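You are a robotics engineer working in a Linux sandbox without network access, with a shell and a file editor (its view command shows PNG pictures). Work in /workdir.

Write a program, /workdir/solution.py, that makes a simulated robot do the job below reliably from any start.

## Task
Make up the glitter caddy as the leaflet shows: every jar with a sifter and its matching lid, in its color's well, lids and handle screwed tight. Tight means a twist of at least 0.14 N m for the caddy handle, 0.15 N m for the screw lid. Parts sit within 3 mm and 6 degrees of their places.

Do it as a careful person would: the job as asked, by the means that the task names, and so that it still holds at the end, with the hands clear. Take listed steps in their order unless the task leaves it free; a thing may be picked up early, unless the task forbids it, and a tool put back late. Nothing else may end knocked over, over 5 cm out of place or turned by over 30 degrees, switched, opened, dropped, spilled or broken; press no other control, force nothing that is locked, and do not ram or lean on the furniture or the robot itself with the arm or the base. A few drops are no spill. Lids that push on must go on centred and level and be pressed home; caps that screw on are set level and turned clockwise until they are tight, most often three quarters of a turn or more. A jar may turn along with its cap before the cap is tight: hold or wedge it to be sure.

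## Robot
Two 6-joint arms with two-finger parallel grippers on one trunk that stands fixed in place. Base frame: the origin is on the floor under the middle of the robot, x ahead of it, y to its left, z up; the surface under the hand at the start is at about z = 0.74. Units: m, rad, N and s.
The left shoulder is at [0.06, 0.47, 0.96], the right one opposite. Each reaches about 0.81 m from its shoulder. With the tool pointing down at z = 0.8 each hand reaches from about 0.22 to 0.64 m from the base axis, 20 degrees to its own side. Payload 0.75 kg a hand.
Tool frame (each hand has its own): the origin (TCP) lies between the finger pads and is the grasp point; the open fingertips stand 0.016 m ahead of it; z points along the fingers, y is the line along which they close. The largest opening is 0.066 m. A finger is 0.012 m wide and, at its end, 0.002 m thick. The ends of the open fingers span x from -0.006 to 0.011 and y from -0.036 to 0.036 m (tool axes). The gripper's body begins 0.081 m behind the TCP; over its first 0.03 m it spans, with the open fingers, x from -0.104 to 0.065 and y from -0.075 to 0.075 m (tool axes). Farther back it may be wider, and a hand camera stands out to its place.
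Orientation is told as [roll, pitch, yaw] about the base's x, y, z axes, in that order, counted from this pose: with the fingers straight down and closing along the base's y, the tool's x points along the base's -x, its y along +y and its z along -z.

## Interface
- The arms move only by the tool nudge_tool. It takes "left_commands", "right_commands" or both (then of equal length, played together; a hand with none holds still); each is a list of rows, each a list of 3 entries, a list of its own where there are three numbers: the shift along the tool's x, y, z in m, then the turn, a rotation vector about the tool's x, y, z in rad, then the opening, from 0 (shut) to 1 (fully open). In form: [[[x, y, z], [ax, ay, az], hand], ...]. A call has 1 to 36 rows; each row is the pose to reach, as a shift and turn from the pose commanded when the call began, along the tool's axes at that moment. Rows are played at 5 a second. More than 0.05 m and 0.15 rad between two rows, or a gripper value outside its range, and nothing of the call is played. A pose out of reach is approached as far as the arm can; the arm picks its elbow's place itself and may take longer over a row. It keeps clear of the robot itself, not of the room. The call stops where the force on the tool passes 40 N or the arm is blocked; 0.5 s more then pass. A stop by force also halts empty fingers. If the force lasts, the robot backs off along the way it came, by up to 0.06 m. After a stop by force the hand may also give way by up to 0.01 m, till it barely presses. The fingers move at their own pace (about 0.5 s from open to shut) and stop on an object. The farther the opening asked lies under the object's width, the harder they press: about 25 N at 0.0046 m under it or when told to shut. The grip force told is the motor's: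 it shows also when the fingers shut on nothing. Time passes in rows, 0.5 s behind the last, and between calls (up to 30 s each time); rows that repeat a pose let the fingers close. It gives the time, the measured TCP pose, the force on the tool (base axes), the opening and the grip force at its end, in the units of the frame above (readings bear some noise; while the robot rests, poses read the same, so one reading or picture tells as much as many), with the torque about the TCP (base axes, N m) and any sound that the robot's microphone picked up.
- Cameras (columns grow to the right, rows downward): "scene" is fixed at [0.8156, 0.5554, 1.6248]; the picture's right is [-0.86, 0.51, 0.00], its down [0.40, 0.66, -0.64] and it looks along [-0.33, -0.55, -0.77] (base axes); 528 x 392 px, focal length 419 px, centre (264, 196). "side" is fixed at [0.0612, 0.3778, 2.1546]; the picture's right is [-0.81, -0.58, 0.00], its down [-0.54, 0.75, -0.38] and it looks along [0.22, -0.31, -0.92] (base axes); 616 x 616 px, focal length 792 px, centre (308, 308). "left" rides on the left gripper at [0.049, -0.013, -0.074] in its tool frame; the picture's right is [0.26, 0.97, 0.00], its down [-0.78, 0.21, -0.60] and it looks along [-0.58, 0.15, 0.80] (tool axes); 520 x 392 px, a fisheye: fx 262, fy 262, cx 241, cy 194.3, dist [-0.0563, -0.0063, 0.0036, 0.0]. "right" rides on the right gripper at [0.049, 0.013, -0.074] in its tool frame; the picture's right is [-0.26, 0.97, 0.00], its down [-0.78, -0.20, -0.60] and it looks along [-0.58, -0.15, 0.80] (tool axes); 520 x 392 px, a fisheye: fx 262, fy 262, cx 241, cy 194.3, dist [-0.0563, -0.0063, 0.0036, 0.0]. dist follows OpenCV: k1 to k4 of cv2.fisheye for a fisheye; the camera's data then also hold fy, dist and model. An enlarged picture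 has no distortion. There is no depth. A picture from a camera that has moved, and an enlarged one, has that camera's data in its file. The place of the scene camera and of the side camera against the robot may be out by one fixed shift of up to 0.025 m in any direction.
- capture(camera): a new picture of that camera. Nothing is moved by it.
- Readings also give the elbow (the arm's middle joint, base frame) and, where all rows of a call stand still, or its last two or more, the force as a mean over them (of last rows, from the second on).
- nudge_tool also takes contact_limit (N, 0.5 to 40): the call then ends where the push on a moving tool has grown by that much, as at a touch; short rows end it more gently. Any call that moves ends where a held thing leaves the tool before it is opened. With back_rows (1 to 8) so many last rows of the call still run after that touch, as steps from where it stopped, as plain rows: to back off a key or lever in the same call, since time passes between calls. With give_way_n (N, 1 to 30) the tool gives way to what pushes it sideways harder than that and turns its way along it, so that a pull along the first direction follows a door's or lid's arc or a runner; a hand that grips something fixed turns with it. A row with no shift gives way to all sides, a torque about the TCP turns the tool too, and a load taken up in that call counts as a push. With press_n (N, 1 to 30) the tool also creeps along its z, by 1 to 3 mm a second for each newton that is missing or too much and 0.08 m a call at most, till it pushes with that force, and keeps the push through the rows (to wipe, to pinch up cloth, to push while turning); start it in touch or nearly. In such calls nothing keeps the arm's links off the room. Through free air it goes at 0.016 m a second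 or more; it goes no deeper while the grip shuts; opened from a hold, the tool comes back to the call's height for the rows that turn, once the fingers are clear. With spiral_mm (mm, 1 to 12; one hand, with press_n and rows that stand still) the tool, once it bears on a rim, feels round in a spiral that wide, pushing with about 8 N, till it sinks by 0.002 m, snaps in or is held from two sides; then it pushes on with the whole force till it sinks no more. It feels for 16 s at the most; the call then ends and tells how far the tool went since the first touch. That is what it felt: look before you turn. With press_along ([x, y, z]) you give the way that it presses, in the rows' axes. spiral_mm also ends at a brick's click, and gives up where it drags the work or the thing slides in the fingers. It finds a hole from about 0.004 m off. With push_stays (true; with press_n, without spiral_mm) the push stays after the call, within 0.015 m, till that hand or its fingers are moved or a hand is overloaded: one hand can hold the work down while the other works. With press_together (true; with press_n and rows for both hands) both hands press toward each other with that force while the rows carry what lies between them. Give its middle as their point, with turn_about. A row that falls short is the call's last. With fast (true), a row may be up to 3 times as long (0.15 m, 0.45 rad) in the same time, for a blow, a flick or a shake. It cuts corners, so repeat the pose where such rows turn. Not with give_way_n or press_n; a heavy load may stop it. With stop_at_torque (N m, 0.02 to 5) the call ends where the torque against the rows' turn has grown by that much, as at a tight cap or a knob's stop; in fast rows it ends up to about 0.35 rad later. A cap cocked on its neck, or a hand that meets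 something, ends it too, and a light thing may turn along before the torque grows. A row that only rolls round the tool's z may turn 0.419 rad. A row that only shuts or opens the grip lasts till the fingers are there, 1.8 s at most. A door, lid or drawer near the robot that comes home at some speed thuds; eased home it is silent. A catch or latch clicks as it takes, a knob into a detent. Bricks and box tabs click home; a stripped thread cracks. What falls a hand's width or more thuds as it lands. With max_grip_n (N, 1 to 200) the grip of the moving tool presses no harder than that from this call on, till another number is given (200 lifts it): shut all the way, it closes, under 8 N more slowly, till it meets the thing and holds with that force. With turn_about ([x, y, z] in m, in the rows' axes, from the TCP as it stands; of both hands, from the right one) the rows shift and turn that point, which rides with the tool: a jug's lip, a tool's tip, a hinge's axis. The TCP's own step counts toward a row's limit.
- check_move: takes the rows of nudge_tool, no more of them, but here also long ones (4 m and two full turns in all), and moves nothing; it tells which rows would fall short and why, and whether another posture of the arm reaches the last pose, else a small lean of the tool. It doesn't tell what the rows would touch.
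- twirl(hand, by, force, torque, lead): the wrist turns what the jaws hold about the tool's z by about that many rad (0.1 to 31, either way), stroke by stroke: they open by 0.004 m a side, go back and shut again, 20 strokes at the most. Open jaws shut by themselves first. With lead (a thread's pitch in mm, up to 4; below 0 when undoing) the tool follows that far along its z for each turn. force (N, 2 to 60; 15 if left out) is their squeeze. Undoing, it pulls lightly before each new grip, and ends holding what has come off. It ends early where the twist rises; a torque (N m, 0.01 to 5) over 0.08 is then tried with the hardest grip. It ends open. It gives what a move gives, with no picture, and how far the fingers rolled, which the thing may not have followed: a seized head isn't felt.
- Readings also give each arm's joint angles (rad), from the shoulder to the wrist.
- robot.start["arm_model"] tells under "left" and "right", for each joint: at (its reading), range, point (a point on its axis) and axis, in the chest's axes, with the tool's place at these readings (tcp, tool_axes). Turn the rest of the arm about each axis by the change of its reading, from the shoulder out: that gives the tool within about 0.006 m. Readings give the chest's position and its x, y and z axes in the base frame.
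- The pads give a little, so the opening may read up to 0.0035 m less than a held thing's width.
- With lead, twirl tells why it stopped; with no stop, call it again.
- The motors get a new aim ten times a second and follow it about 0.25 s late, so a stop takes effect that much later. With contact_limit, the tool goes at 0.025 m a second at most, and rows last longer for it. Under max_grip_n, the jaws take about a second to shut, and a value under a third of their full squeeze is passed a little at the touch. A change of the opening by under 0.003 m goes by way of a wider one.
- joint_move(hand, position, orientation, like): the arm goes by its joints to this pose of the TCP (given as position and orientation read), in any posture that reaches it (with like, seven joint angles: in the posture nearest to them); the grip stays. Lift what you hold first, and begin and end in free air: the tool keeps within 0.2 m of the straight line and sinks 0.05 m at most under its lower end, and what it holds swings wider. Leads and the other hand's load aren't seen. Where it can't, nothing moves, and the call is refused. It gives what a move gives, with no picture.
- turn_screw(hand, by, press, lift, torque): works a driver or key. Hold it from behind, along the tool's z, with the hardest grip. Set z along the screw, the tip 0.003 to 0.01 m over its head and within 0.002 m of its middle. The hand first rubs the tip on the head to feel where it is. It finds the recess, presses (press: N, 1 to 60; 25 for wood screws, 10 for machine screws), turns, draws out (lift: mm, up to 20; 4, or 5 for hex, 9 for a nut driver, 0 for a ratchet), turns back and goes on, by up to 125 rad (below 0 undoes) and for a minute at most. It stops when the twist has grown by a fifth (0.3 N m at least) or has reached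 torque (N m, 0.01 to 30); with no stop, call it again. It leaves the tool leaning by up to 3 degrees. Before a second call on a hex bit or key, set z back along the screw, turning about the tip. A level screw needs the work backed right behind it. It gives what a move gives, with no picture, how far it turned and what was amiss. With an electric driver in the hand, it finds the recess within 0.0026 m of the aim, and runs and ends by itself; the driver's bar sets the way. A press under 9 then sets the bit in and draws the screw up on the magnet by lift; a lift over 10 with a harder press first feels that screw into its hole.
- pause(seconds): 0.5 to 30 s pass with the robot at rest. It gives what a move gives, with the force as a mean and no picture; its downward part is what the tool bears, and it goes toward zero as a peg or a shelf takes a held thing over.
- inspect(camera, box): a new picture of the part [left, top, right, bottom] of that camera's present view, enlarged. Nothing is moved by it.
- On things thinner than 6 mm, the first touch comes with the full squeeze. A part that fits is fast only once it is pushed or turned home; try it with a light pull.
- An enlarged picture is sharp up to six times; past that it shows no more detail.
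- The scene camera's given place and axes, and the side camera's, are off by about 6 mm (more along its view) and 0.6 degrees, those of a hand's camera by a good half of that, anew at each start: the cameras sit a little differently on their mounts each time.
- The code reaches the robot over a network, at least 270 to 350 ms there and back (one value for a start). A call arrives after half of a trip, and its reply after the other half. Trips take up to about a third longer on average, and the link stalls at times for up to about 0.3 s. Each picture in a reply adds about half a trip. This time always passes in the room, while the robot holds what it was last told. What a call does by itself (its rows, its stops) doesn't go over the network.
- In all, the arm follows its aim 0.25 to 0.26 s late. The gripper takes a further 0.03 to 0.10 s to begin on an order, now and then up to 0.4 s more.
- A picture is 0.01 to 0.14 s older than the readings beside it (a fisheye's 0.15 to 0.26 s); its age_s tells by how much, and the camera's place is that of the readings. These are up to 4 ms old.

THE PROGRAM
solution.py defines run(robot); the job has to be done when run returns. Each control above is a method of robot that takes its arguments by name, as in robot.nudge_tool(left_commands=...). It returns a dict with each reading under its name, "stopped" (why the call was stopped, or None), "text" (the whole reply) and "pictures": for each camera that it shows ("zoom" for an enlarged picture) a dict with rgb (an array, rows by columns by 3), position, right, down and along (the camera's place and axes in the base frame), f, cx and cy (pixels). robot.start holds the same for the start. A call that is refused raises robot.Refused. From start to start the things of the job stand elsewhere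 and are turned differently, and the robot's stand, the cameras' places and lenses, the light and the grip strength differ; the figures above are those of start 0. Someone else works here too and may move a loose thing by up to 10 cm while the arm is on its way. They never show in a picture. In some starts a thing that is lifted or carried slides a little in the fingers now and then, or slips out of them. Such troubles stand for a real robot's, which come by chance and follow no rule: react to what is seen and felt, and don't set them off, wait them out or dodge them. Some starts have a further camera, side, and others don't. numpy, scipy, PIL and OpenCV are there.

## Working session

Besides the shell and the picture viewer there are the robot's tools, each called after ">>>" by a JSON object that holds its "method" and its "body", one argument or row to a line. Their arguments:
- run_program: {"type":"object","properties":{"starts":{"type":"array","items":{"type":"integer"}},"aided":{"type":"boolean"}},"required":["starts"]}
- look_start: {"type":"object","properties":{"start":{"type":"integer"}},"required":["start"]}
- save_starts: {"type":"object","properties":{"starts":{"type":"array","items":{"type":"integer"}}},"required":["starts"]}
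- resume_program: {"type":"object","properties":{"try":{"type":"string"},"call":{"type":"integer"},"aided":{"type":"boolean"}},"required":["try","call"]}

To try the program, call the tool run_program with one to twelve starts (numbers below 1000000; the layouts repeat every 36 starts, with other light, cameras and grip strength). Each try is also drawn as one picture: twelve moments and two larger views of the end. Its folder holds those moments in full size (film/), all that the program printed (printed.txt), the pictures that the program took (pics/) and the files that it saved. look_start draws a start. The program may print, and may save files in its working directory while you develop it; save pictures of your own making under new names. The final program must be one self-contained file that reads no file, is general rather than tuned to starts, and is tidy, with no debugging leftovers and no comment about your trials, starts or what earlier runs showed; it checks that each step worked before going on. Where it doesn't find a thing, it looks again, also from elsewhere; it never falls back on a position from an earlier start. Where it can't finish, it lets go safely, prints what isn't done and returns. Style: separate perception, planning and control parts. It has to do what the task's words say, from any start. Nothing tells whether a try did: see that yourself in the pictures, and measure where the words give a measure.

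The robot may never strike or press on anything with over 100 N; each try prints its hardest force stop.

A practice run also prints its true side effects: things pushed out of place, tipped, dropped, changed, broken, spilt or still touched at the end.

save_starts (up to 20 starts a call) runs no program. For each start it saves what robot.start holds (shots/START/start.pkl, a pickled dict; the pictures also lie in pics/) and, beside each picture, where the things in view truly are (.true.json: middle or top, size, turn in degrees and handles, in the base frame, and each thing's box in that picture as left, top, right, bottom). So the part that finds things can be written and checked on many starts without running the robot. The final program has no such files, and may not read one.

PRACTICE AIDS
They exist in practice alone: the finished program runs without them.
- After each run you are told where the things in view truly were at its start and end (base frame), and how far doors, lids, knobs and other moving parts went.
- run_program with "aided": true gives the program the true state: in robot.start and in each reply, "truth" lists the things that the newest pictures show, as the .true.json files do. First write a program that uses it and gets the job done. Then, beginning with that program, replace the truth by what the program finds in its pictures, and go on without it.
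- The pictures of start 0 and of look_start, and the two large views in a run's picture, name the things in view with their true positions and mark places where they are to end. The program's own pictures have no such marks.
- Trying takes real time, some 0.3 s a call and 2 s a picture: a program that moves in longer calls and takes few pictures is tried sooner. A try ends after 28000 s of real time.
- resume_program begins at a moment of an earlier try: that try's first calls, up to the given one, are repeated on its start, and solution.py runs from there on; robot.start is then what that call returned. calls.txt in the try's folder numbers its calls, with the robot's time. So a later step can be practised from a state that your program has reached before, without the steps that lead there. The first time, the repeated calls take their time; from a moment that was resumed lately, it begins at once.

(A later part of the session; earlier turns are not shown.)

View /workdir/view/a.png

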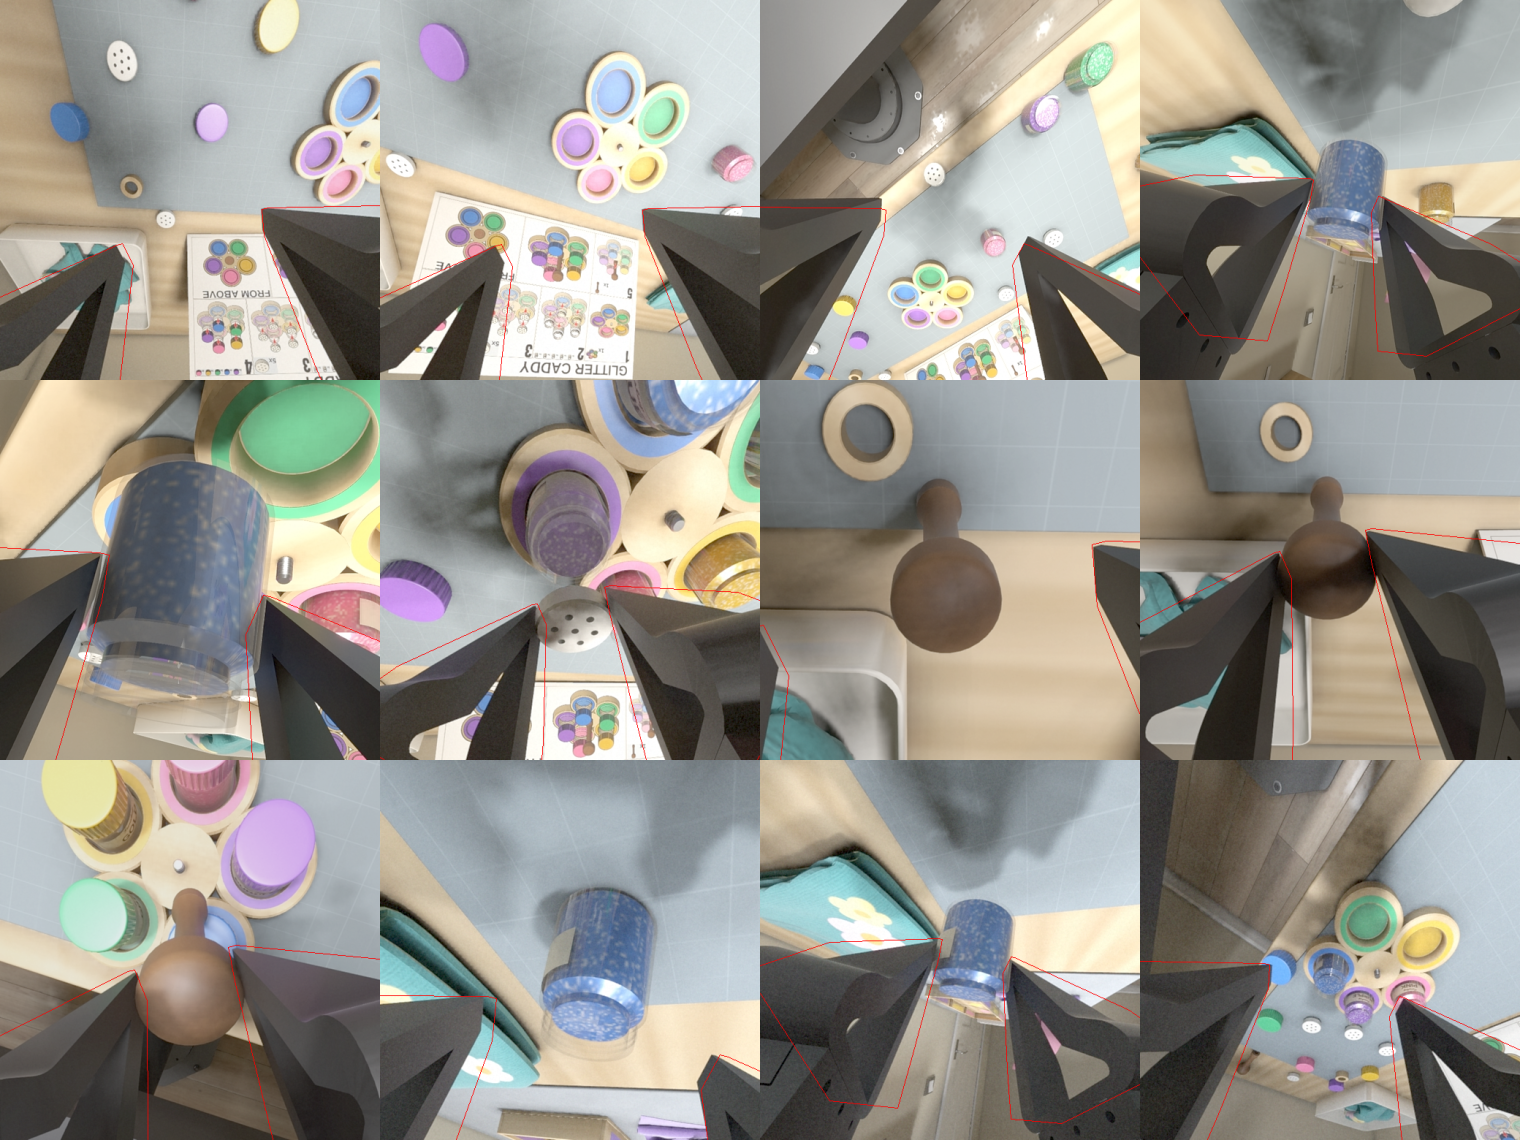

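```bash
cd /workdir && ls -la . src tools exp && wc -l src/*.py && cat build.sh
```

```text
.:
total 144
drwxr-xr-x 11 agent agent  4096 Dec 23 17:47 .
drwxr-xr-x 22 root  root   4096 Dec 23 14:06 ..
drwxr-xr-x  2 agent agent  4096 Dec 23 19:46 __pycache__
-rwxr-xr-x  1 agent agent   137 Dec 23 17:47 build.sh
drwxr-xr-x  5 agent agent  4096 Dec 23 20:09 exp
-rw-r--r--  1 agent agent     0 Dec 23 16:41 log.txt
drwxr-xr-x  2 agent agent  4096 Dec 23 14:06 pics
drwxr-xr-x 53 agent agent  4096 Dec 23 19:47 runs
drwxr-xr-x 58 agent agent  4096 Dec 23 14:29 shots
-rw-r--r--  1 agent agent 92311 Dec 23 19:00 solution.py
drwxr-xr-x  2 agent agent  4096 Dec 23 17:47 src
drwxr-xr-x  3 agent agent  4096 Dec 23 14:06 start0
drwxr-xr-x  2 agent agent  4096 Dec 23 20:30 tools
drwxr-xr-x  2 agent agent  4096 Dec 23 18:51 view

exp:
total 72
drwxr-xr-x  5 agent agent 4096 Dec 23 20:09 .
drwxr-xr-x 11 agent agent 4096 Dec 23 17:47 ..
-rw-r--r--  1 agent agent 1326 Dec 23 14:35 e1.py
-rw-r--r--  1 agent agent 1068 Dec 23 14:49 e2.py
-rw-r--r--  1 agent agent 1195 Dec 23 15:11 e3.py
-rw-r--r--  1 agent agent  747 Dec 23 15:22 e4.py
-rw-r--r--  1 agent agent   40 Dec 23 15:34 e5.py
-rw-r--r--  1 agent agent 1514 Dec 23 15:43 e6.py
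-rw-r--r--  1 agent agent  969 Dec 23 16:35 e7.py
-rw-r--r--  1 agent agent 1625 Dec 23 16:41 e8.py
-rw-r--r--  1 agent agent 1383 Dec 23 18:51 e9.py
-rw-r--r--  1 agent agent 3638 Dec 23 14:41 lib.py
-rw-r--r--  1 agent agent 5526 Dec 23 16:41 lib2.py
-rw-r--r--  1 agent agent 3950 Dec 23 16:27 s18.py
drwxr-xr-x  2 agent agent 4096 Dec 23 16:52 src_old
drwxr-xr-x  2 agent agent 4096 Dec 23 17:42 src_v1
drwxr-xr-x  2 agent agent 4096 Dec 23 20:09 src_v2

src:
total 124
drwxr-xr-x  2 agent agent  4096 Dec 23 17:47 .
drwxr-xr-x 11 agent agent  4096 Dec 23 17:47 ..
-rw-r--r--  1 agent agent   409 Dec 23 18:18 00_head.py
-rw-r--r--  1 agent agent  2859 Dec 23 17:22 10_geometry.py
-rw-r--r--  1 agent agent  3504 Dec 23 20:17 20_parts.py
-rw-r--r--  1 agent agent  4168 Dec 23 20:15 30_view.py
-rw-r--r--  1 agent agent 10974 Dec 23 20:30 32_fit.py
-rw-r--r--  1 agent agent  6058 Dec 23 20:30 36_table.py
-rw-r--r--  1 agent agent   990 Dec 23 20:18 37_caddy.py
-rw-r--r--  1 agent agent  9840 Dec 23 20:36 38_locate.py
-rw-r--r--  1 agent agent  3556 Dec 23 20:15 44_calibration.py
-rw-r--r--  1 agent agent  3882 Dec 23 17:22 50_chain.py
-rw-r--r--  1 agent agent 13517 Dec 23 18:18 60_plan.py
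-rw-r--r--  1 agent agent  9330 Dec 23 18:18 70_arm.py
-rw-r--r--  1 agent agent  6565 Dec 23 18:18 75_scout.py
-rw-r--r--  1 agent agent  9885 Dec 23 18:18 80_work.py
-rw-r--r--  1 agent agent  2096 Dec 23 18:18 90_job.py

tools:
total 184
drwxr-xr-x  2 agent agent 4096 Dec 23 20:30 .
drwxr-xr-x 11 agent agent 4096 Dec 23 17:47 ..
-rw-r--r--  1 agent agent 2177 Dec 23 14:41 a1.py
-rw-r--r--  1 agent agent 1523 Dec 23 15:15 a3.py
-rw-r--r--  1 agent agent 2810 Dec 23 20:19 bench.py
-rw-r--r--  1 agent agent 1090 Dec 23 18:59 body.py
-rw-r--r--  1 agent agent 1784 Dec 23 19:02 body2.py
-rw-r--r--  1 agent agent 1918 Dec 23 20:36 bs.py
-rw-r--r--  1 agent agent 1446 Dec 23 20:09 cases.py
-rw-r--r--  1 agent agent 2120 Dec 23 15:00 colstat.py
-rw-r--r--  1 agent agent 2663 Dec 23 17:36 data.py
-rw-r--r--  1 agent agent  756 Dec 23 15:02 dev.py
-rw-r--r--  1 agent agent  261 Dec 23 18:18 ed.py
-rw-r--r--  1 agent agent  694 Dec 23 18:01 ev.py
-rw-r--r--  1 agent agent  975 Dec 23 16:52 f1.py
-rw-r--r--  1 agent agent 1803 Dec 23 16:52 f2.py
-rw-r--r--  1 agent agent  644 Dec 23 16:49 g1.py
-rw-r--r--  1 agent agent 1156 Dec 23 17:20 g2.py
-rw-r--r--  1 agent agent  999 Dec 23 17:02 h1.py
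-rw-r--r--  1 agent agent 1045 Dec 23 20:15 h2.py
-rw-r--r--  1 agent agent  379 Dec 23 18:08 j1.py
-rw-r--r--  1 agent agent  596 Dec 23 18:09 j2.py
-rw-r--r--  1 agent agent 2008 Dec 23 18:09 jar.py
-rw-r--r--  1 agent agent 1456 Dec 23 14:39 kin.py
-rw-r--r--  1 agent agent  404 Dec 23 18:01 last.py
-rw-r--r--  1 agent agent  772 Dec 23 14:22 lay.py
-rw-r--r--  1 agent agent  893 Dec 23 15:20 map.py
-rw-r--r--  1 agent agent  750 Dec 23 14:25 mont.py
-rw-r--r--  1 agent agent 2033 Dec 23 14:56 ortho.py
-rw-r--r--  1 agent agent  416 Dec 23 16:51 p1.py
-rw-r--r--  1 agent agent  375 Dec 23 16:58 p2.py
-rw-r--r--  1 agent agent 1350 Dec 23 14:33 pnp0.py
-rw-r--r--  1 agent agent 1160 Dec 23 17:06 s1.py
-rw-r--r--  1 agent agent  624 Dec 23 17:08 s2.py
-rw-r--r--  1 agent agent  263 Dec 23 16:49 show.py
-rw-r--r--  1 agent agent 7497 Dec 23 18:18 spy.py
-rw-r--r--  1 agent agent 2089 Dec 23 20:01 sv.py
-rw-r--r--  1 agent agent  643 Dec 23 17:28 t1.py
-rw-r--r--  1 agent agent  751 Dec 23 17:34 t2.py
-rw-r--r--  1 agent agent 1098 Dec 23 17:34 t3.py
-rw-r--r--  1 agent agent  958 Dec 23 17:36 t4.py
-rw-r--r--  1 agent agent 1171 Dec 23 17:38 t5.py
-rw-r--r--  1 agent agent 1158 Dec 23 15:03 t_caddy.py
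-rw-r--r--  1 agent agent 1549 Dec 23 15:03 t_caddy2.py
-rw-r--r--  1 agent agent  666 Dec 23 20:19 tune.py
   15 src/00_head.py
  107 src/10_geometry.py
   85 src/20_parts.py
   91 src/30_view.py
  205 src/32_fit.py
  118 src/36_table.py
   17 src/37_caddy.py
  192 src/38_locate.py
   84 src/44_calibration.py
   77 src/50_chain.py
  262 src/60_plan.py
  196 src/70_arm.py
  132 src/75_scout.py
  209 src/80_work.py
   57 src/90_job.py
 1847 total
#!/bin/sh
cd /workdir; cat src/*.py > solution.py; [ "$1" = final ] || cat tools/spy.py >> solution.py; python -m py_compile solution.py
```

```bash
cd /workdir && cat src/00_head.py src/10_geometry.py src/20_parts.py src/30_view.py
```

```text
"""Makes up the glitter caddy: jars, sifters, lids and handle, in the leaflet's order."""

import itertools
import math
from collections import Counter
from dataclasses import dataclass
from functools import cache, cached_property

import cv2
import numpy as np
from scipy import ndimage
from scipy.optimize import least_squares
from scipy.spatial import cKDTree
from scipy.spatial.transform import Rotation

# ======================================================================
# Geometry
# ======================================================================

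UP = np.array([0.0, 0.0, 1.0])
TOOL_DOWN = np.diag([-1.0, 1.0, -1.0])


def norm(v):
    return float(np.linalg.norm(v))


def unit(v):
    v = np.asarray(v, float)
    return v / np.maximum(np.linalg.norm(v, axis=-1, keepdims=True), 1e-12)


def angle_between(a, b):
    return math.acos(min(1.0, max(-1.0, float(unit(a) @ unit(b)))))


def heading(angle):
    """Level unit vector(s) at this angle from the x axis."""
    return np.stack([np.cos(angle), np.sin(angle), np.zeros_like(angle, float)], -1)


def circle(count):
    return heading(np.arange(count) * 2 * math.pi / count)


def level(v):
    return np.asarray(v) * [1.0, 1.0, 0.0]


def leaning(tilt, direction):
    return math.cos(tilt) * UP + math.sin(tilt) * unit(direction)


def bearing(v):
    return math.atan2(v[1], v[0])


def rotation(vector):
    return cv2.Rodrigues(np.asarray(vector, float))[0]


def rotation_vector(matrix):
    return Rotation.from_matrix(matrix).as_rotvec()


def rotation_onto(a, b):
    """The smallest rotation that turns direction a into direction b."""
    axis = np.cross(a, b)
    if norm(axis) < 1e-9:
        axis = np.cross(a, [0.6, 0.8, 0.0])
    return rotation(unit(axis) * angle_between(a, b))


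class Pose:
    """A rigid transform with rotation R and position p."""

    def __init__(self, R=None, p=(0.0, 0.0, 0.0)):
        self.R = np.eye(3) if R is None else np.asarray(R, float)
        self.p = np.array(p, float)

    @classmethod
    def along(cls, axis, p):
        return cls(rotation_onto(UP, unit(axis)), p)

    @property
    def z(self):
        return self.R[:, 2]

    def __matmul__(self, other):
        if isinstance(other, Pose):
            return Pose(self.R @ other.R, self.R @ other.p + self.p)
        return np.asarray(other, float) @ self.R.T + self.p

    def inverse(self):
        return Pose(self.R.T, -self.R.T @ self.p)

    def shifted(self, shift):
        return Pose(self.R, self.p + shift)

    def raised(self, height):
        return self.shifted(UP * height)

    def stepped(self, step):
        """This pose after a shift and a turn (six numbers) in its own axes."""
        return self @ Pose(rotation(step[3:]), step[:3])

    def step_to(self, other):
        relative = self.inverse() @ other
        return np.r_[relative.p, rotation_vector(relative.R)]

    def toward(self, other, share):
        return self.stepped(self.step_to(other) * share)

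    def turned_about(self, point, R):
        return Pose(R @ self.R, point + R @ (self.p - point))


def tool_axes(yaw, pitch=0.0):
    """Fingers down, facing along yaw, with their tips swung that way by pitch."""
    return rotation([0, 0, yaw]) @ rotation([0, -pitch, 0]) @ TOOL_DOWN


# ======================================================================
# The parts
# ======================================================================

COLOURS = ("pink", "gold", "green", "blue", "purple")  # anticlockwise round the caddy

WELL_CIRCLE = 0.062
RING_RADIUS = 0.0315
CADDY_HEIGHT = 0.022
CADDY_RADIUS = 0.100


def well_centre(colour):
    """Middle of a well's mouth in the caddy's frame, whose origin is at the stud's root."""
    return WELL_CIRCLE * heading(2 * math.pi * COLOURS.index(colour) / 5)


class Shape:
    """A solid of revolution about z with its origin at half height, given in millimetres.

    body is its outer profile, paint that of what shows its colour and marks are further
    visible circles, all as (radius, height over the foot). Most of its colour is seen at
    the height bulk, the pads take it at the height grip, and in its place its middle
    stands at the height seat over the origin of what carries it."""

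    def __init__(self, name, body, paint=None, marks=(), bulk=0, grip=0, seat=0):
        self.name = name
        self.length = body[-1][1] / 1000
        self.body, self.paint, self.marks = (np.reshape(profile, (-1, 2)) / 1000 - [0, self.length / 2]
                                             for profile in (body, paint or body, marks))
        self.radius = self.body[:, 0].max()
        self.bulk, self.grip = bulk / 1000 - self.length / 2, grip / 1000 - self.length / 2
        self.seat = seat / 1000

    def depth(self, axis):
        """How far its lowest point lies under its middle."""
        return float(np.max(self.body @ [norm(axis[:2]), -axis[2]]))

    @cache
    def skin(self, spacing):
        """Points all over its surface."""
        profile = np.r_[[[0, -self.length / 2]], self.body, [[0, self.length / 2]]]
        section = np.concatenate([np.linspace(a, b, 2 + int(norm(b - a) / spacing))[1:] for a, b in zip(profile, profile[1:])])
        return np.concatenate([radius * circle(1 + int(2 * math.pi * radius / spacing)) + height * UP for radius, height in section])


JAR = Shape("jar", [(22.5, 0), (22.5, 41), (18, 44), (18, 56)],
            paint=[(20.8, 2.7), (20.8, 40.5), (15.8, 44.2), (15.8, 47.1)],
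            marks=[(22.2, 0), (22.5, 20), (22.5, 36), (18.6, 44.6), (15.9, 56)], bulk=24, grip=31, seat=12)
SIFTER = Shape("sifter", [(14.5, 0), (14.5, 5.5), (18, 5.6), (18, 15.4)], marks=[(1.6, 15.7)], bulk=13, grip=13, seat=30)
LID = Shape("lid", [(23, 0), (23, 22)], paint=[(22.6, 0), (22.6, 21.5)], bulk=16, grip=13, seat=29)
HANDLE = Shape("handle", [(10, 0), (10, 11), (6.8, 27), (6.8, 79.5), (16.7, 91.5), (16.7, 104), (8, 112)],
               bulk=98, grip=98, seat=56)
STUD = Shape("stud", [(4, 0), (4, 12)], grip=11.5)
PETAL = Shape("petal", [(38, 0), (38, 22)])


@dataclass(eq=False)
class Part:
    shape: Shape
    paint: str
    well: str = None  # the colour of the well that it belongs to
    pose: Pose = None  # None while it has to be looked for
    placed: bool = False
    done: bool = False

    def __str__(self):
        return f"{self.shape.name} for the {self.well} well" if self.well else self.shape.name

    @property
    def spot(self):
        return self.pose @ (UP * self.shape.bulk)

    @property
    def ends(self):
        return self.pose @ np.outer([-0.5, 0.5], UP * self.shape.length)

    @property
    def cloud(self):
        return self.pose @ self.shape.skin(0.002)

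    def edges(self, eye):
        return shape_edges(self.shape, self.paint, eye)


# ======================================================================
# Perception: pictures
# ======================================================================

MAT_CHROMA = np.array([-0.08, -0.05], np.float32)

PAINT_RULES = {
    "pink": lambda a, b: a - np.abs(b),
    "gold": lambda a, b: b - 2.4 * np.abs(a) - 0.04,
    "green": lambda a, b: -a - 2.0 * np.maximum(-b, 0) - 0.5 * np.maximum(b, 0) - 0.05,
    "blue": lambda a, b: -0.55 * a - 0.83 * b - np.abs(0.83 * a - 0.55 * b) - 0.08,
    "purple": lambda a, b: 0.6 * a - 0.8 * b - np.abs(0.8 * a + 0.6 * b),
    "brown": lambda a, b: 2.0 * np.minimum(a - 0.5 * b, b - 0.4 * a),
    "white": lambda a, b: 0.3 - 3.0 * np.maximum(np.hypot(a - 0.025, (b - 2 * a) / 2), 0.03),
}


def chroma(levels):
    """Red against green and yellow against blue; shadows hardly change them."""
    red, green, blue = np.moveaxis(levels, -1, 0)
    return red - green, (red + green) / 2 - blue


def paint_strength(name, levels):
    return np.clip(PAINT_RULES[name](*chroma(levels)), 0, 0.45)


class View:
    """A picture together with its lens and the pose of its camera."""

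    def __init__(self, picture, pose=None, cast=(0.0, 0.0)):
        self.rgb = np.asarray(picture["rgb"], np.uint8)
        self.height, self.width = self.rgb.shape[:2]
        self.f = float(picture["f"])
        self.centre = np.array([picture["cx"], picture["cy"]]) - 0.5
        fisheye = picture.get("model") == "fisheye"
        self.bend = np.r_[np.asarray(picture["dist"], float)[::-1], 1.0] if fisheye else None
        axes = np.column_stack([picture[k] for k in ("right", "down", "along")])
        self.pose = pose or Pose(Rotation.from_matrix(axes).as_matrix(), picture["position"])
        self.cast = np.float32(cast)

    def project(self, points):
        local = (np.asarray(points, float) - self.pose.p) @ self.pose.R
        across, depth = local[..., :2], local[..., 2:]
        if self.bend is None:
            return self.centre + self.f * across / np.maximum(depth, 1e-4)
        radius = np.maximum(np.linalg.norm(across, axis=-1, keepdims=True), 1e-9)
        angle = np.arctan2(radius, depth)
        return self.centre + self.f * angle * np.polyval(self.bend, angle**2) * across / radius

    def scale(self, point):
        """Pixels to a metre at this point."""
        sight = point - self.pose.p
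        return self.f / (norm(sight) if self.bend is not None else max(sight @ self.pose.z, 0.01))

    def shows(self, pixels, margin=0.0):
        limit = np.array([self.width - 1, self.height - 1]) - margin
        return np.all((pixels >= margin) & (pixels <= limit), axis=-1)

    def shows_clearly(self, pixels):
        return self.shows(pixels, 3) & (self.sample(self.blind, pixels) == 0)

    @staticmethod
    def sample(image, pixels):
        grid = np.clip(pixels, -1e4, 1e4).astype(np.float32)
        values = cv2.remap(image, grid.reshape(-1, *grid.shape[-2:]), None, cv2.INTER_LINEAR,
                           borderMode=cv2.BORDER_REPLICATE)
        return values.reshape(grid.shape[:-1] + image.shape[2:])

    @cached_property
    def levels(self):
        """Logarithms of the colours, without the camera's cast."""
        smooth = cv2.GaussianBlur(np.float32(self.rgb), (0, 0), 0.7 if self.bend is not None else 1.0)
        return np.log(smooth + 8) - np.float32([self.cast[0] / 2, -self.cast[0] / 2, -self.cast[1]])

    @cached_property
    def ground(self):
        """Where the picture shows the mat, and where bare wood."""
        a, b = (cv2.blur(channel, (3, 3)) for channel in chroma(self.levels))
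        return (np.uint8((np.abs(a + 0.08) < 0.05) & (np.abs(b - 2 * a - 0.11) < 0.07)),
                np.uint8((np.abs(a - 0.2) < 0.11) & (np.abs(b - 2 * a - 0.05) < 0.09)))

    @cached_property
    def blind(self):
        """Where the black fingers or the rim of the lens hide the room."""
        colours = cv2.blur(self.rgb, (3, 3))
        dark = (colours.max(axis=2) < 48) & (np.ptp(colours, axis=2) < 14)
        dark = cv2.morphologyEx(dark.astype(np.uint8), cv2.MORPH_OPEN, np.ones((5, 5), np.uint8))
        return cv2.dilate(dark, np.ones((5, 5), np.uint8))
```

```bash
cd /workdir && cat src/32_fit.py src/36_table.py src/37_caddy.py
```

```text
# ======================================================================
# Perception: fitting the outline of a known shape to pictures
# ======================================================================

SPACING = 0.0015  # between the points of an edge


@dataclass
class Edge:
    """A run of points on a model's edge, each with the way out across it; paint is what ends there, if anything."""
    points: np.ndarray
    across: np.ndarray
    paint: str = None

    def clear_of(self, eye, shape, pose):
        """The part of this edge that a shape at this pose doesn't hide."""
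        local = pose.inverse()
        keep = ~hidden_and_backed(shape, local @ eye, local @ self.points, 0.0005)[0]
        return Edge(self.points[keep], self.across[keep], self.paint)


def hidden_and_backed(shape, eye, points, margin):
    """Whether the shape lies before each point, and whether it lies behind it."""
    heights = np.r_[shape.paint[:, 1], np.arange(shape.paint[0, 1], shape.paint[-1, 1], 0.004)]
    sight = points - eye
    shares = (heights - eye[2]) / np.where(np.abs(sight[:, 2:]) < 1e-6, 1e-6, sight[:, 2:])
    radii = np.hypot(eye[0] + shares * sight[:, :1], eye[1] + shares * sight[:, 1:2])
    through = radii < np.interp(heights, *shape.paint.T[::-1]) + margin
    return np.any(through & (shares < 1), axis=1), np.any(through & (shares >= 1), axis=1)


def ways_across(points, tangents, outward, eye):
    """Square to an edge and to the line of sight; the shorter, the more the edge is foreshortened."""
    across = np.cross(tangents, unit(points - eye))
    return across * np.where(np.sum(across * outward, axis=1, keepdims=True) < 0, -1, 1)


def ring_edges(eye):
    """The outer edges of the caddy's five painted rings."""
    radial = circle(64)
    rings = {colour: well_centre(colour) + RING_RADIUS * radial for colour in COLOURS}
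    return [Edge(ring, unit(ways_across(ring, np.cross(UP, radial), radial, eye)), colour) for colour, ring in rings.items()]


def shape_edges(shape, paint, eye):
    """The silhouette, creases and marks of a shape as seen from a point in its own frame."""
    faces = np.r_[[[0.0, -1.0]], unit(np.diff(shape.paint, axis=0))[:, ::-1] * [1, -1], [[0.0, 1.0]]]
    runs = []  # rows of point, tangent, outward direction and whether the surface turns away there

    def ring(radius, height):
        radial = circle(max(32, int(2 * math.pi * radius / SPACING)))
        return radial, radius * radial + height * UP, radial[:, [1, 0, 2]] * [-1, 1, 0]

    for k, (radius, height) in enumerate(shape.paint):
        radial, points, tangents = ring(radius, height)
        normals = faces[k:k + 2, :1, None] * radial + faces[k:k + 2, 1:, None] * UP
        facing = (np.sum(normals * (eye - points), axis=2) > 0).sum(axis=0)
        keep = (facing == 1) | ((facing == 2) & (faces[k] @ faces[k + 1] < 0.6))
        runs.append(np.c_[points, tangents, normals.sum(axis=0), facing == 1][keep])
    for low, high, (out, up) in zip(shape.paint, shape.paint[1:], faces[1:]):
        cosine = (low[0] - up / out * (eye[2] - low[1])) / max(norm(eye[:2]), 1e-6)
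        section = np.linspace(low, high, int(norm(high - low) / SPACING) + 2)[1:-1]
        for side in (-1, 1) if abs(cosine) < 1 else ():
            plane = np.array([heading(bearing(eye) + side * math.acos(cosine)), UP])
            runs.append(np.c_[section @ plane, np.tile(np.r_[unit(high - low) @ plane, [out, up] @ plane, 1], (len(section), 1))])
    for radius, height in shape.marks:
        radial, points, tangents = ring(radius, height)
        runs.append(np.c_[points, tangents, radial, np.zeros(len(points))])

    table = np.concatenate(runs)
    points, across = table[:, :3], ways_across(*np.hsplit(table[:, :9], 3), eye)
    hidden, backed = hidden_and_backed(shape, eye, points, -0.0002)
    seen, rim = ~hidden, (table[:, 9] > 0) & ~backed
    rank = np.where(rim, -1, np.repeat(np.arange(len(runs)), [len(run) for run in runs]))
    pairs = cKDTree(unit(points - eye) * norm(eye)).query_pairs(0.6 * SPACING, output_type="ndarray")
    first, second = np.r_[pairs, pairs[:, ::-1]].T
    seen[second[seen[first] & (rank[first] < rank[second])]] = False  # edges that coincide count once
    seen &= np.diff(np.floor(np.cumsum(np.linalg.norm(across, axis=1))), prepend=0) > 0
    return [Edge(points[chosen], unit(across[chosen]), name) for chosen, name in ((seen & rim, paint), (seen & ~rim, None))]


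def edges_in(views, edges_from, pose):
    return [(view, edge) for view in views for edge in edges_from(pose.inverse() @ view.pose.p) if len(edge.points) > 3]


def contrast(change):
    """The size of a change of levels, in which colour counts for more than brightness."""
    return np.sqrt(np.square(change @ np.float32(np.eye(3) - 0.7 / 3)) @ np.ones(3, np.float32))


def borne_out(drop):
    """What an edge is worth, by how much of its paint ends at it."""
    return 0.4 + 0.6 * np.clip(drop / 0.07, 0, 1)


def likeness(view, edge, turns, shifts, gap):
    """For many poses at once: how much more than by chance the picture changes across an edge."""
    sides = np.concatenate([edge.points - gap * edge.across, edge.points + gap * edge.across])
    pixels = view.project(sides @ turns.transpose(0, 2, 1) + shifts[:, None])
    inner, outer = np.split(view.sample(view.levels, pixels), 2, axis=1)
    change = contrast(cv2.blur(inner - outer, (7, 1)))
    response = change / (change + 0.08)
    if edge.paint:
        response *= borne_out(cv2.blur(paint_strength(edge.paint, inner) - paint_strength(edge.paint, outer), (3, 1)))
    seen = view.shows_clearly(pixels[:, len(edge.points):])
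    return np.sum((response - 0.3) * seen, axis=1) * (1.0 if edge.paint else 0.6)


def search(views, edges_from, start, steps, gap, count):
    """The likeliest few of the poses that the steps (shifts and turns in base axes) lead to, with their scores."""
    turns, shifts = Rotation.from_rotvec(steps[:, 3:]).as_matrix() @ start.R, start.p + steps[:, :3]
    scores, found = np.zeros(len(steps)), []
    for view, edge in edges_in(views, edges_from, start):
        for chunk in np.array_split(np.arange(len(steps)), 1 + len(steps) // 200) if edge.paint or gap < SPACING else ():
            scores[chunk] += likeness(view, edge, turns[chunk], shifts[chunk], gap)
    while len(found) < count and np.isfinite(scores.max()):
        best = scores.argmax()
        found.append((scores[best], Pose(turns[best], shifts[best])))
        scores[np.linalg.norm((steps - steps[best]) * [1, 1, 1, 0.02, 0.02, 0.02], axis=1) < 3.5 * gap] = -np.inf
    return found


def lattice(*axes):
    """All sums of multiples of steps, from (step, least multiple, greatest multiple)."""
    multiples = itertools.product(*(range(least, greatest + 1) for _, least, greatest in axes))
    return np.array(list(multiples)) @ np.array([step for step, _, _ in axes])


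def around(across, height=0.0, stride=0.002):
    """Steps that cover shifts of up to these sizes."""
    counts = np.rint(np.array([across, across, height]) / stride).astype(int)
    return lattice(*((stride * axis, -count, count) for axis, count in zip(np.eye(6), counts)))


class Evidence:
    """For each point of an edge: how much a picture looks like it at each distance across it."""

    STEPS, SPARE = 20, 12

    def __init__(self, view, edge, pose, reach):
        points, across = pose @ edge.points, edge.across @ pose.R.T
        pixels, stride = view.project(points), reach / self.STEPS
        offsets = np.arange(-self.STEPS - self.SPARE, self.STEPS + self.SPARE + 1)[:, None]
        levels = view.sample(view.levels, pixels[:, None] + offsets * (view.project(points + stride * across) - pixels)[:, None])

        blur = max(0.8, 1 / (stride * view.scale(pose.p)))
        change = 2.5 * blur * contrast(np.gradient(cv2.GaussianBlur(levels, (0, 0), sigmaX=blur, sigmaY=1.5), axis=1))
        response = change / (ndimage.maximum_filter1d(change, 1 + 2 * int(3 * blur), axis=1) + 0.04)
        if edge.paint:
            width = int(np.clip(0.002 / stride, 2, self.SPARE))
            drop = ndimage.correlate1d(paint_strength(edge.paint, levels), np.r_[np.ones(width), 0, -np.ones(width)] / width, axis=1)
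            response *= borne_out(drop)
        else:
            response = np.maximum(response - response.mean(axis=1, keepdims=True), 0)
        self.response = response[:, self.SPARE:-self.SPARE]
        self.levers = np.c_[across, np.cross(points - pose.p, across)]
        self.painted = np.full(len(points), bool(edge.paint))
        self.seen = view.shows(pixels, 3) & view.shows_clearly(view.project(points + 0.002 * across))


@dataclass
class Fit:
    pose: Pose
    support: float  # how well its visible edges lie on those of the pictures, 0 to about 1
    visible: float  # how many whole silhouettes the pictures show of it
    length: float = 0.0  # of these silhouettes

    @property
    def worth(self):
        return (self.support - 0.2) * math.sqrt(self.length)


def fit_edges(views, edges_from, start, spread, reaches):
    """Moves a pose till its model's edges lie on those of the pictures.

    The rows of spread are the shifts and turns (base axes) by which the pose may be off."""
    spread = np.asarray(spread, float)
    pose, moved = start, np.zeros(len(spread))
    offsets = np.linspace(-1, 1, 2 * Evidence.STEPS + 1, dtype=np.float32)
    for reach in reaches:
        found = [Evidence(view, edge, pose, reach) for view, edge in edges_in(views, edges_from, pose)]
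        if sum(np.sum(item.seen & item.painted) for item in found) < 15:
            return Fit(pose, 0.0, 0.0)
        levers, response, painted, seen = (np.concatenate([getattr(item, key) for item in found])
                                           for key in ("levers", "response", "painted", "seen"))
        visible = len(views) * seen[painted].mean()
        gains, response, painted = levers[seen] @ spread.T / reach, response[seen], painted[seen]
        step = np.zeros(len(spread))
        for width in (0.45, 0.45, 0.3, 0.3, 0.2, 0.2, 0.15, 0.15):
            misses = offsets - np.float32(gains @ step)[:, None]
            near = response * np.exp(-0.5 * np.minimum((misses / np.float32(width)) ** 2, 50))
            pulls = near * response**2
            weighted = gains.T * near.max(axis=1) ** 2 * 30 / (painted.sum() * width**2)
            step = step + np.linalg.solve(weighted @ gains + np.eye(len(step)),
                                          weighted @ (np.sum(pulls * misses, axis=1) / (pulls.sum(axis=1) + 1e-6)) - moved - step)
        moved = moved + step
        pose = Pose(rotation(moved @ spread[:, 3:]) @ start.R, start.p + moved @ spread[:, :3])
    return Fit(pose, float(np.sum(near.max(axis=1) - 0.17 * ~painted) / painted.sum()), visible, SPACING * painted.sum())


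def freedom(across, height, tilt=0.0, yaw=0.0):
    sizes = np.array([across, across, height, tilt, tilt, yaw])
    return np.diag(sizes)[sizes > 0]


# ======================================================================
# Perception: the table and what lies on it
# ======================================================================

TABLE_TOP = 0.740
MAT_TOP = 0.748


class Grid:
    """Square cells over all of the table that the hands can reach."""

    CELL = 0.003
    CORNER = np.array([0.15, -0.75])
    SHAPE = (270, 480)
    POINTS = np.dstack([CORNER + CELL * np.indices(SHAPE).transpose(1, 2, 0), np.zeros(SHAPE)])

    @classmethod
    def index(cls, points):
        cells = np.clip(np.rint((points[..., :2] - cls.CORNER) / cls.CELL), 0, np.array(cls.SHAPE) - 1).astype(int)
        return cells[..., 0], cells[..., 1]

    @classmethod
    def at(cls, layer, points):
        return layer[cls.index(points)]

    @classmethod
    def distances(cls, point):
        return np.hypot(cls.POINTS[..., 0] - point[0], cls.POINTS[..., 1] - point[1])

    @classmethod
    def disc(cls, radius):
        return cv2.getStructuringElement(cv2.MORPH_ELLIPSE, (1 + 2 * round(radius / cls.CELL),) * 2)


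class Mat:
    """Where the work mat covers the table, and how much bare ground there is around each cell."""

    def __init__(self, views):
        votes, bare = np.zeros((2, *Grid.SHAPE))
        for view in views:
            pixels = view.project(Grid.POINTS + UP * MAT_TOP)
            clear = view.shows_clearly(pixels)
            votes += (view.sample(view.ground[0], pixels) - 0.5) * clear
            bare += (view.sample(np.maximum(*view.ground), pixels) - 0.4) * clear
        self.openness = cv2.filter2D(np.float32(bare > 0), -1, Grid.disc(0.05) / Grid.disc(0.05).sum())
        covered = cv2.morphologyEx((votes > 0).astype(np.uint8), cv2.MORPH_OPEN, Grid.disc(0.021))
        _, labels, stats, _ = cv2.connectedComponentsWithStats((votes > 0).astype(np.uint8))
        cells = np.argwhere((labels == 1 + stats[1:, cv2.CC_STAT_AREA].argmax()) & (covered > 0))
        corners = cv2.boxPoints(cv2.minAreaRect(np.float32(cells[:, ::-1])))
        inside = cv2.fillConvexPoly(np.zeros(Grid.SHAPE, np.uint8), np.rint(corners).astype(np.int32), 1) > 0
        self.margin = Grid.CELL * (ndimage.distance_transform_edt(inside) - ndimage.distance_transform_edt(~inside))
        self.inward = np.dstack([*np.gradient(ndimage.gaussian_filter(self.margin, 2)), np.zeros(Grid.SHAPE)])
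        self.ground = np.where(inside, MAT_TOP, TABLE_TOP)


def find_spots(views, paints, caddy):
    """For each paint, the points where the views agree on a patch of it, amid bare ground or on the caddy; best first."""
    levels, on_caddy = (0.762, 0.785, 0.82, 0.845), Grid.distances(caddy) < CADDY_RADIUS + 0.03
    inner, outer = (patch / np.float32(patch.sum()) for patch in
                    (Grid.disc(0.015), Grid.disc(0.033) - np.pad(Grid.disc(0.027), 2)))
    scores = np.zeros((len(paints), len(levels), *Grid.SHAPE), np.float32)
    for k, z in enumerate(levels):
        count = np.zeros(Grid.SHAPE, np.float32)
        for view in views:
            pixels = np.float32(view.project(Grid.POINTS + UP * z))
            colours, clear = view.sample(view.levels, pixels), np.float32(view.shows_clearly(pixels))
            seen, ring = cv2.filter2D(clear, -1, inner) > 0.8, cv2.filter2D(clear, -1, outer) + 0.01
            bare = np.minimum(1.5 * cv2.filter2D(clear * view.sample(np.maximum(*view.ground), pixels), -1, outer) / ring, 1)
            count += seen
            for score, paint in zip(scores, paints):
                strength = paint_strength(paint, colours)
                excess = cv2.filter2D(strength, -1, inner) - cv2.filter2D(strength * clear, -1, outer) / ring
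                score[k] += seen * np.tanh(excess / 0.25) * np.maximum(on_caddy, bare if k < 2 else paint == "brown")
        scores[:, k] /= count + 0.3
    spots = {}
    for score, paint in zip(scores, paints):
        best = score.max(axis=0)
        peaks = np.argwhere((best == cv2.dilate(best, Grid.disc(0.03))) & (best > 0.1))
        spots[paint] = [Grid.POINTS[i, j] + UP * levels[score[:, i, j].argmax()]
                        for i, j in sorted(peaks, key=lambda cell: -best[tuple(cell)])]
    return spots


def find_clutter(views, mat, known):
    """How high things other than the known ones (point clouds) can stand on each cell.

    A column ends where some picture shows bare ground behind it."""
    masks, covered, free = [], np.zeros(Grid.SHAPE, bool), np.zeros(Grid.SHAPE, bool)
    for view in views:
        pixels = view.project(Grid.POINTS + UP * MAT_TOP)
        wood, unknown = cv2.erode(view.ground[1], np.ones((3, 3), np.uint8)), view.blind.copy()
        on_mat = pixels[(mat.margin > 0.006) & view.shows(pixels, -20)]
        if len(on_mat):
            cv2.fillConvexPoly(wood, cv2.convexHull(np.int32(on_mat)), 0)
        for cloud in known:
            middle = cloud.mean(axis=0)
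            if view.shows(view.project(middle), -150):
                cv2.fillConvexPoly(unknown, cv2.convexHull(np.int32(view.project(cloud + 0.008 * unit(cloud - middle)))), 1)
        masks.append(cv2.morphologyEx(view.ground[0] | wood, cv2.MORPH_OPEN, np.ones((7, 7), np.uint8)) * (1 - unknown))
        seen = view.shows(pixels, 3) & (view.sample(unknown, pixels) == 0)
        covered |= seen
        free |= seen & (view.sample(masks[-1], pixels) > 0)
    covered &= ~free & (Grid.POINTS[..., 0] > Grid.POINTS[mat.margin > 0, 0].min())
    covered = cv2.morphologyEx(np.uint8(covered), cv2.MORPH_OPEN, np.ones((2, 2), np.uint8)) > 0
    covered &= (np.abs(mat.margin) > 0.012)

    steps = np.arange(MAT_TOP, MAT_TOP + 0.25, 0.008)
    feet = Grid.POINTS[covered]
    tops = np.full(len(feet), steps[-1])
    for (view, mask), z in itertools.product(zip(views, masks), steps):
        pixels = view.project(feet + UP * z)
        column, row = np.int32(np.clip(pixels + 0.5, 0, [view.width - 1, view.height - 1])).T
        tops[view.shows(pixels) & (mask[row, column] > 0) & (tops > z)] = z
    heights = np.zeros(Grid.SHAPE)
    heights[covered] = tops
    return heights


def find_caddy(view):
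    """Looks for the five rings anywhere on the table."""
    grid = Grid.POINTS + UP * (MAT_TOP + CADDY_HEIGHT)
    pixels, disc = view.project(grid), np.float32(Grid.disc(0.029))
    levels = view.sample(view.levels, pixels)
    maps = [np.sqrt(np.abs(cv2.filter2D(np.minimum(paint_strength(colour, levels), 0.2) * view.shows(pixels), -1, disc)))
            for colour in COLOURS]
    options = []
    for yaw in np.radians(np.arange(0, 360, 5)):
        turn = rotation(UP * yaw)
        total = sum(np.roll(paint, np.rint(-(turn @ well_centre(colour))[:2] / Grid.CELL).astype(int), (0, 1))
                    for colour, paint in zip(COLOURS, maps)) * (grid[..., 0] < 0.72)
        options.append((total.max(), Pose(turn, grid[np.unravel_index(total.argmax(), total.shape)])))
    rough = max(options, key=lambda option: option[0])[1]
    return fit_edges([view], ring_edges, rough, freedom(0.02, 0.02, 0.15, 0.15), (0.016, 0.012, 0.008, 0.005, 0.003, 0.002))
```

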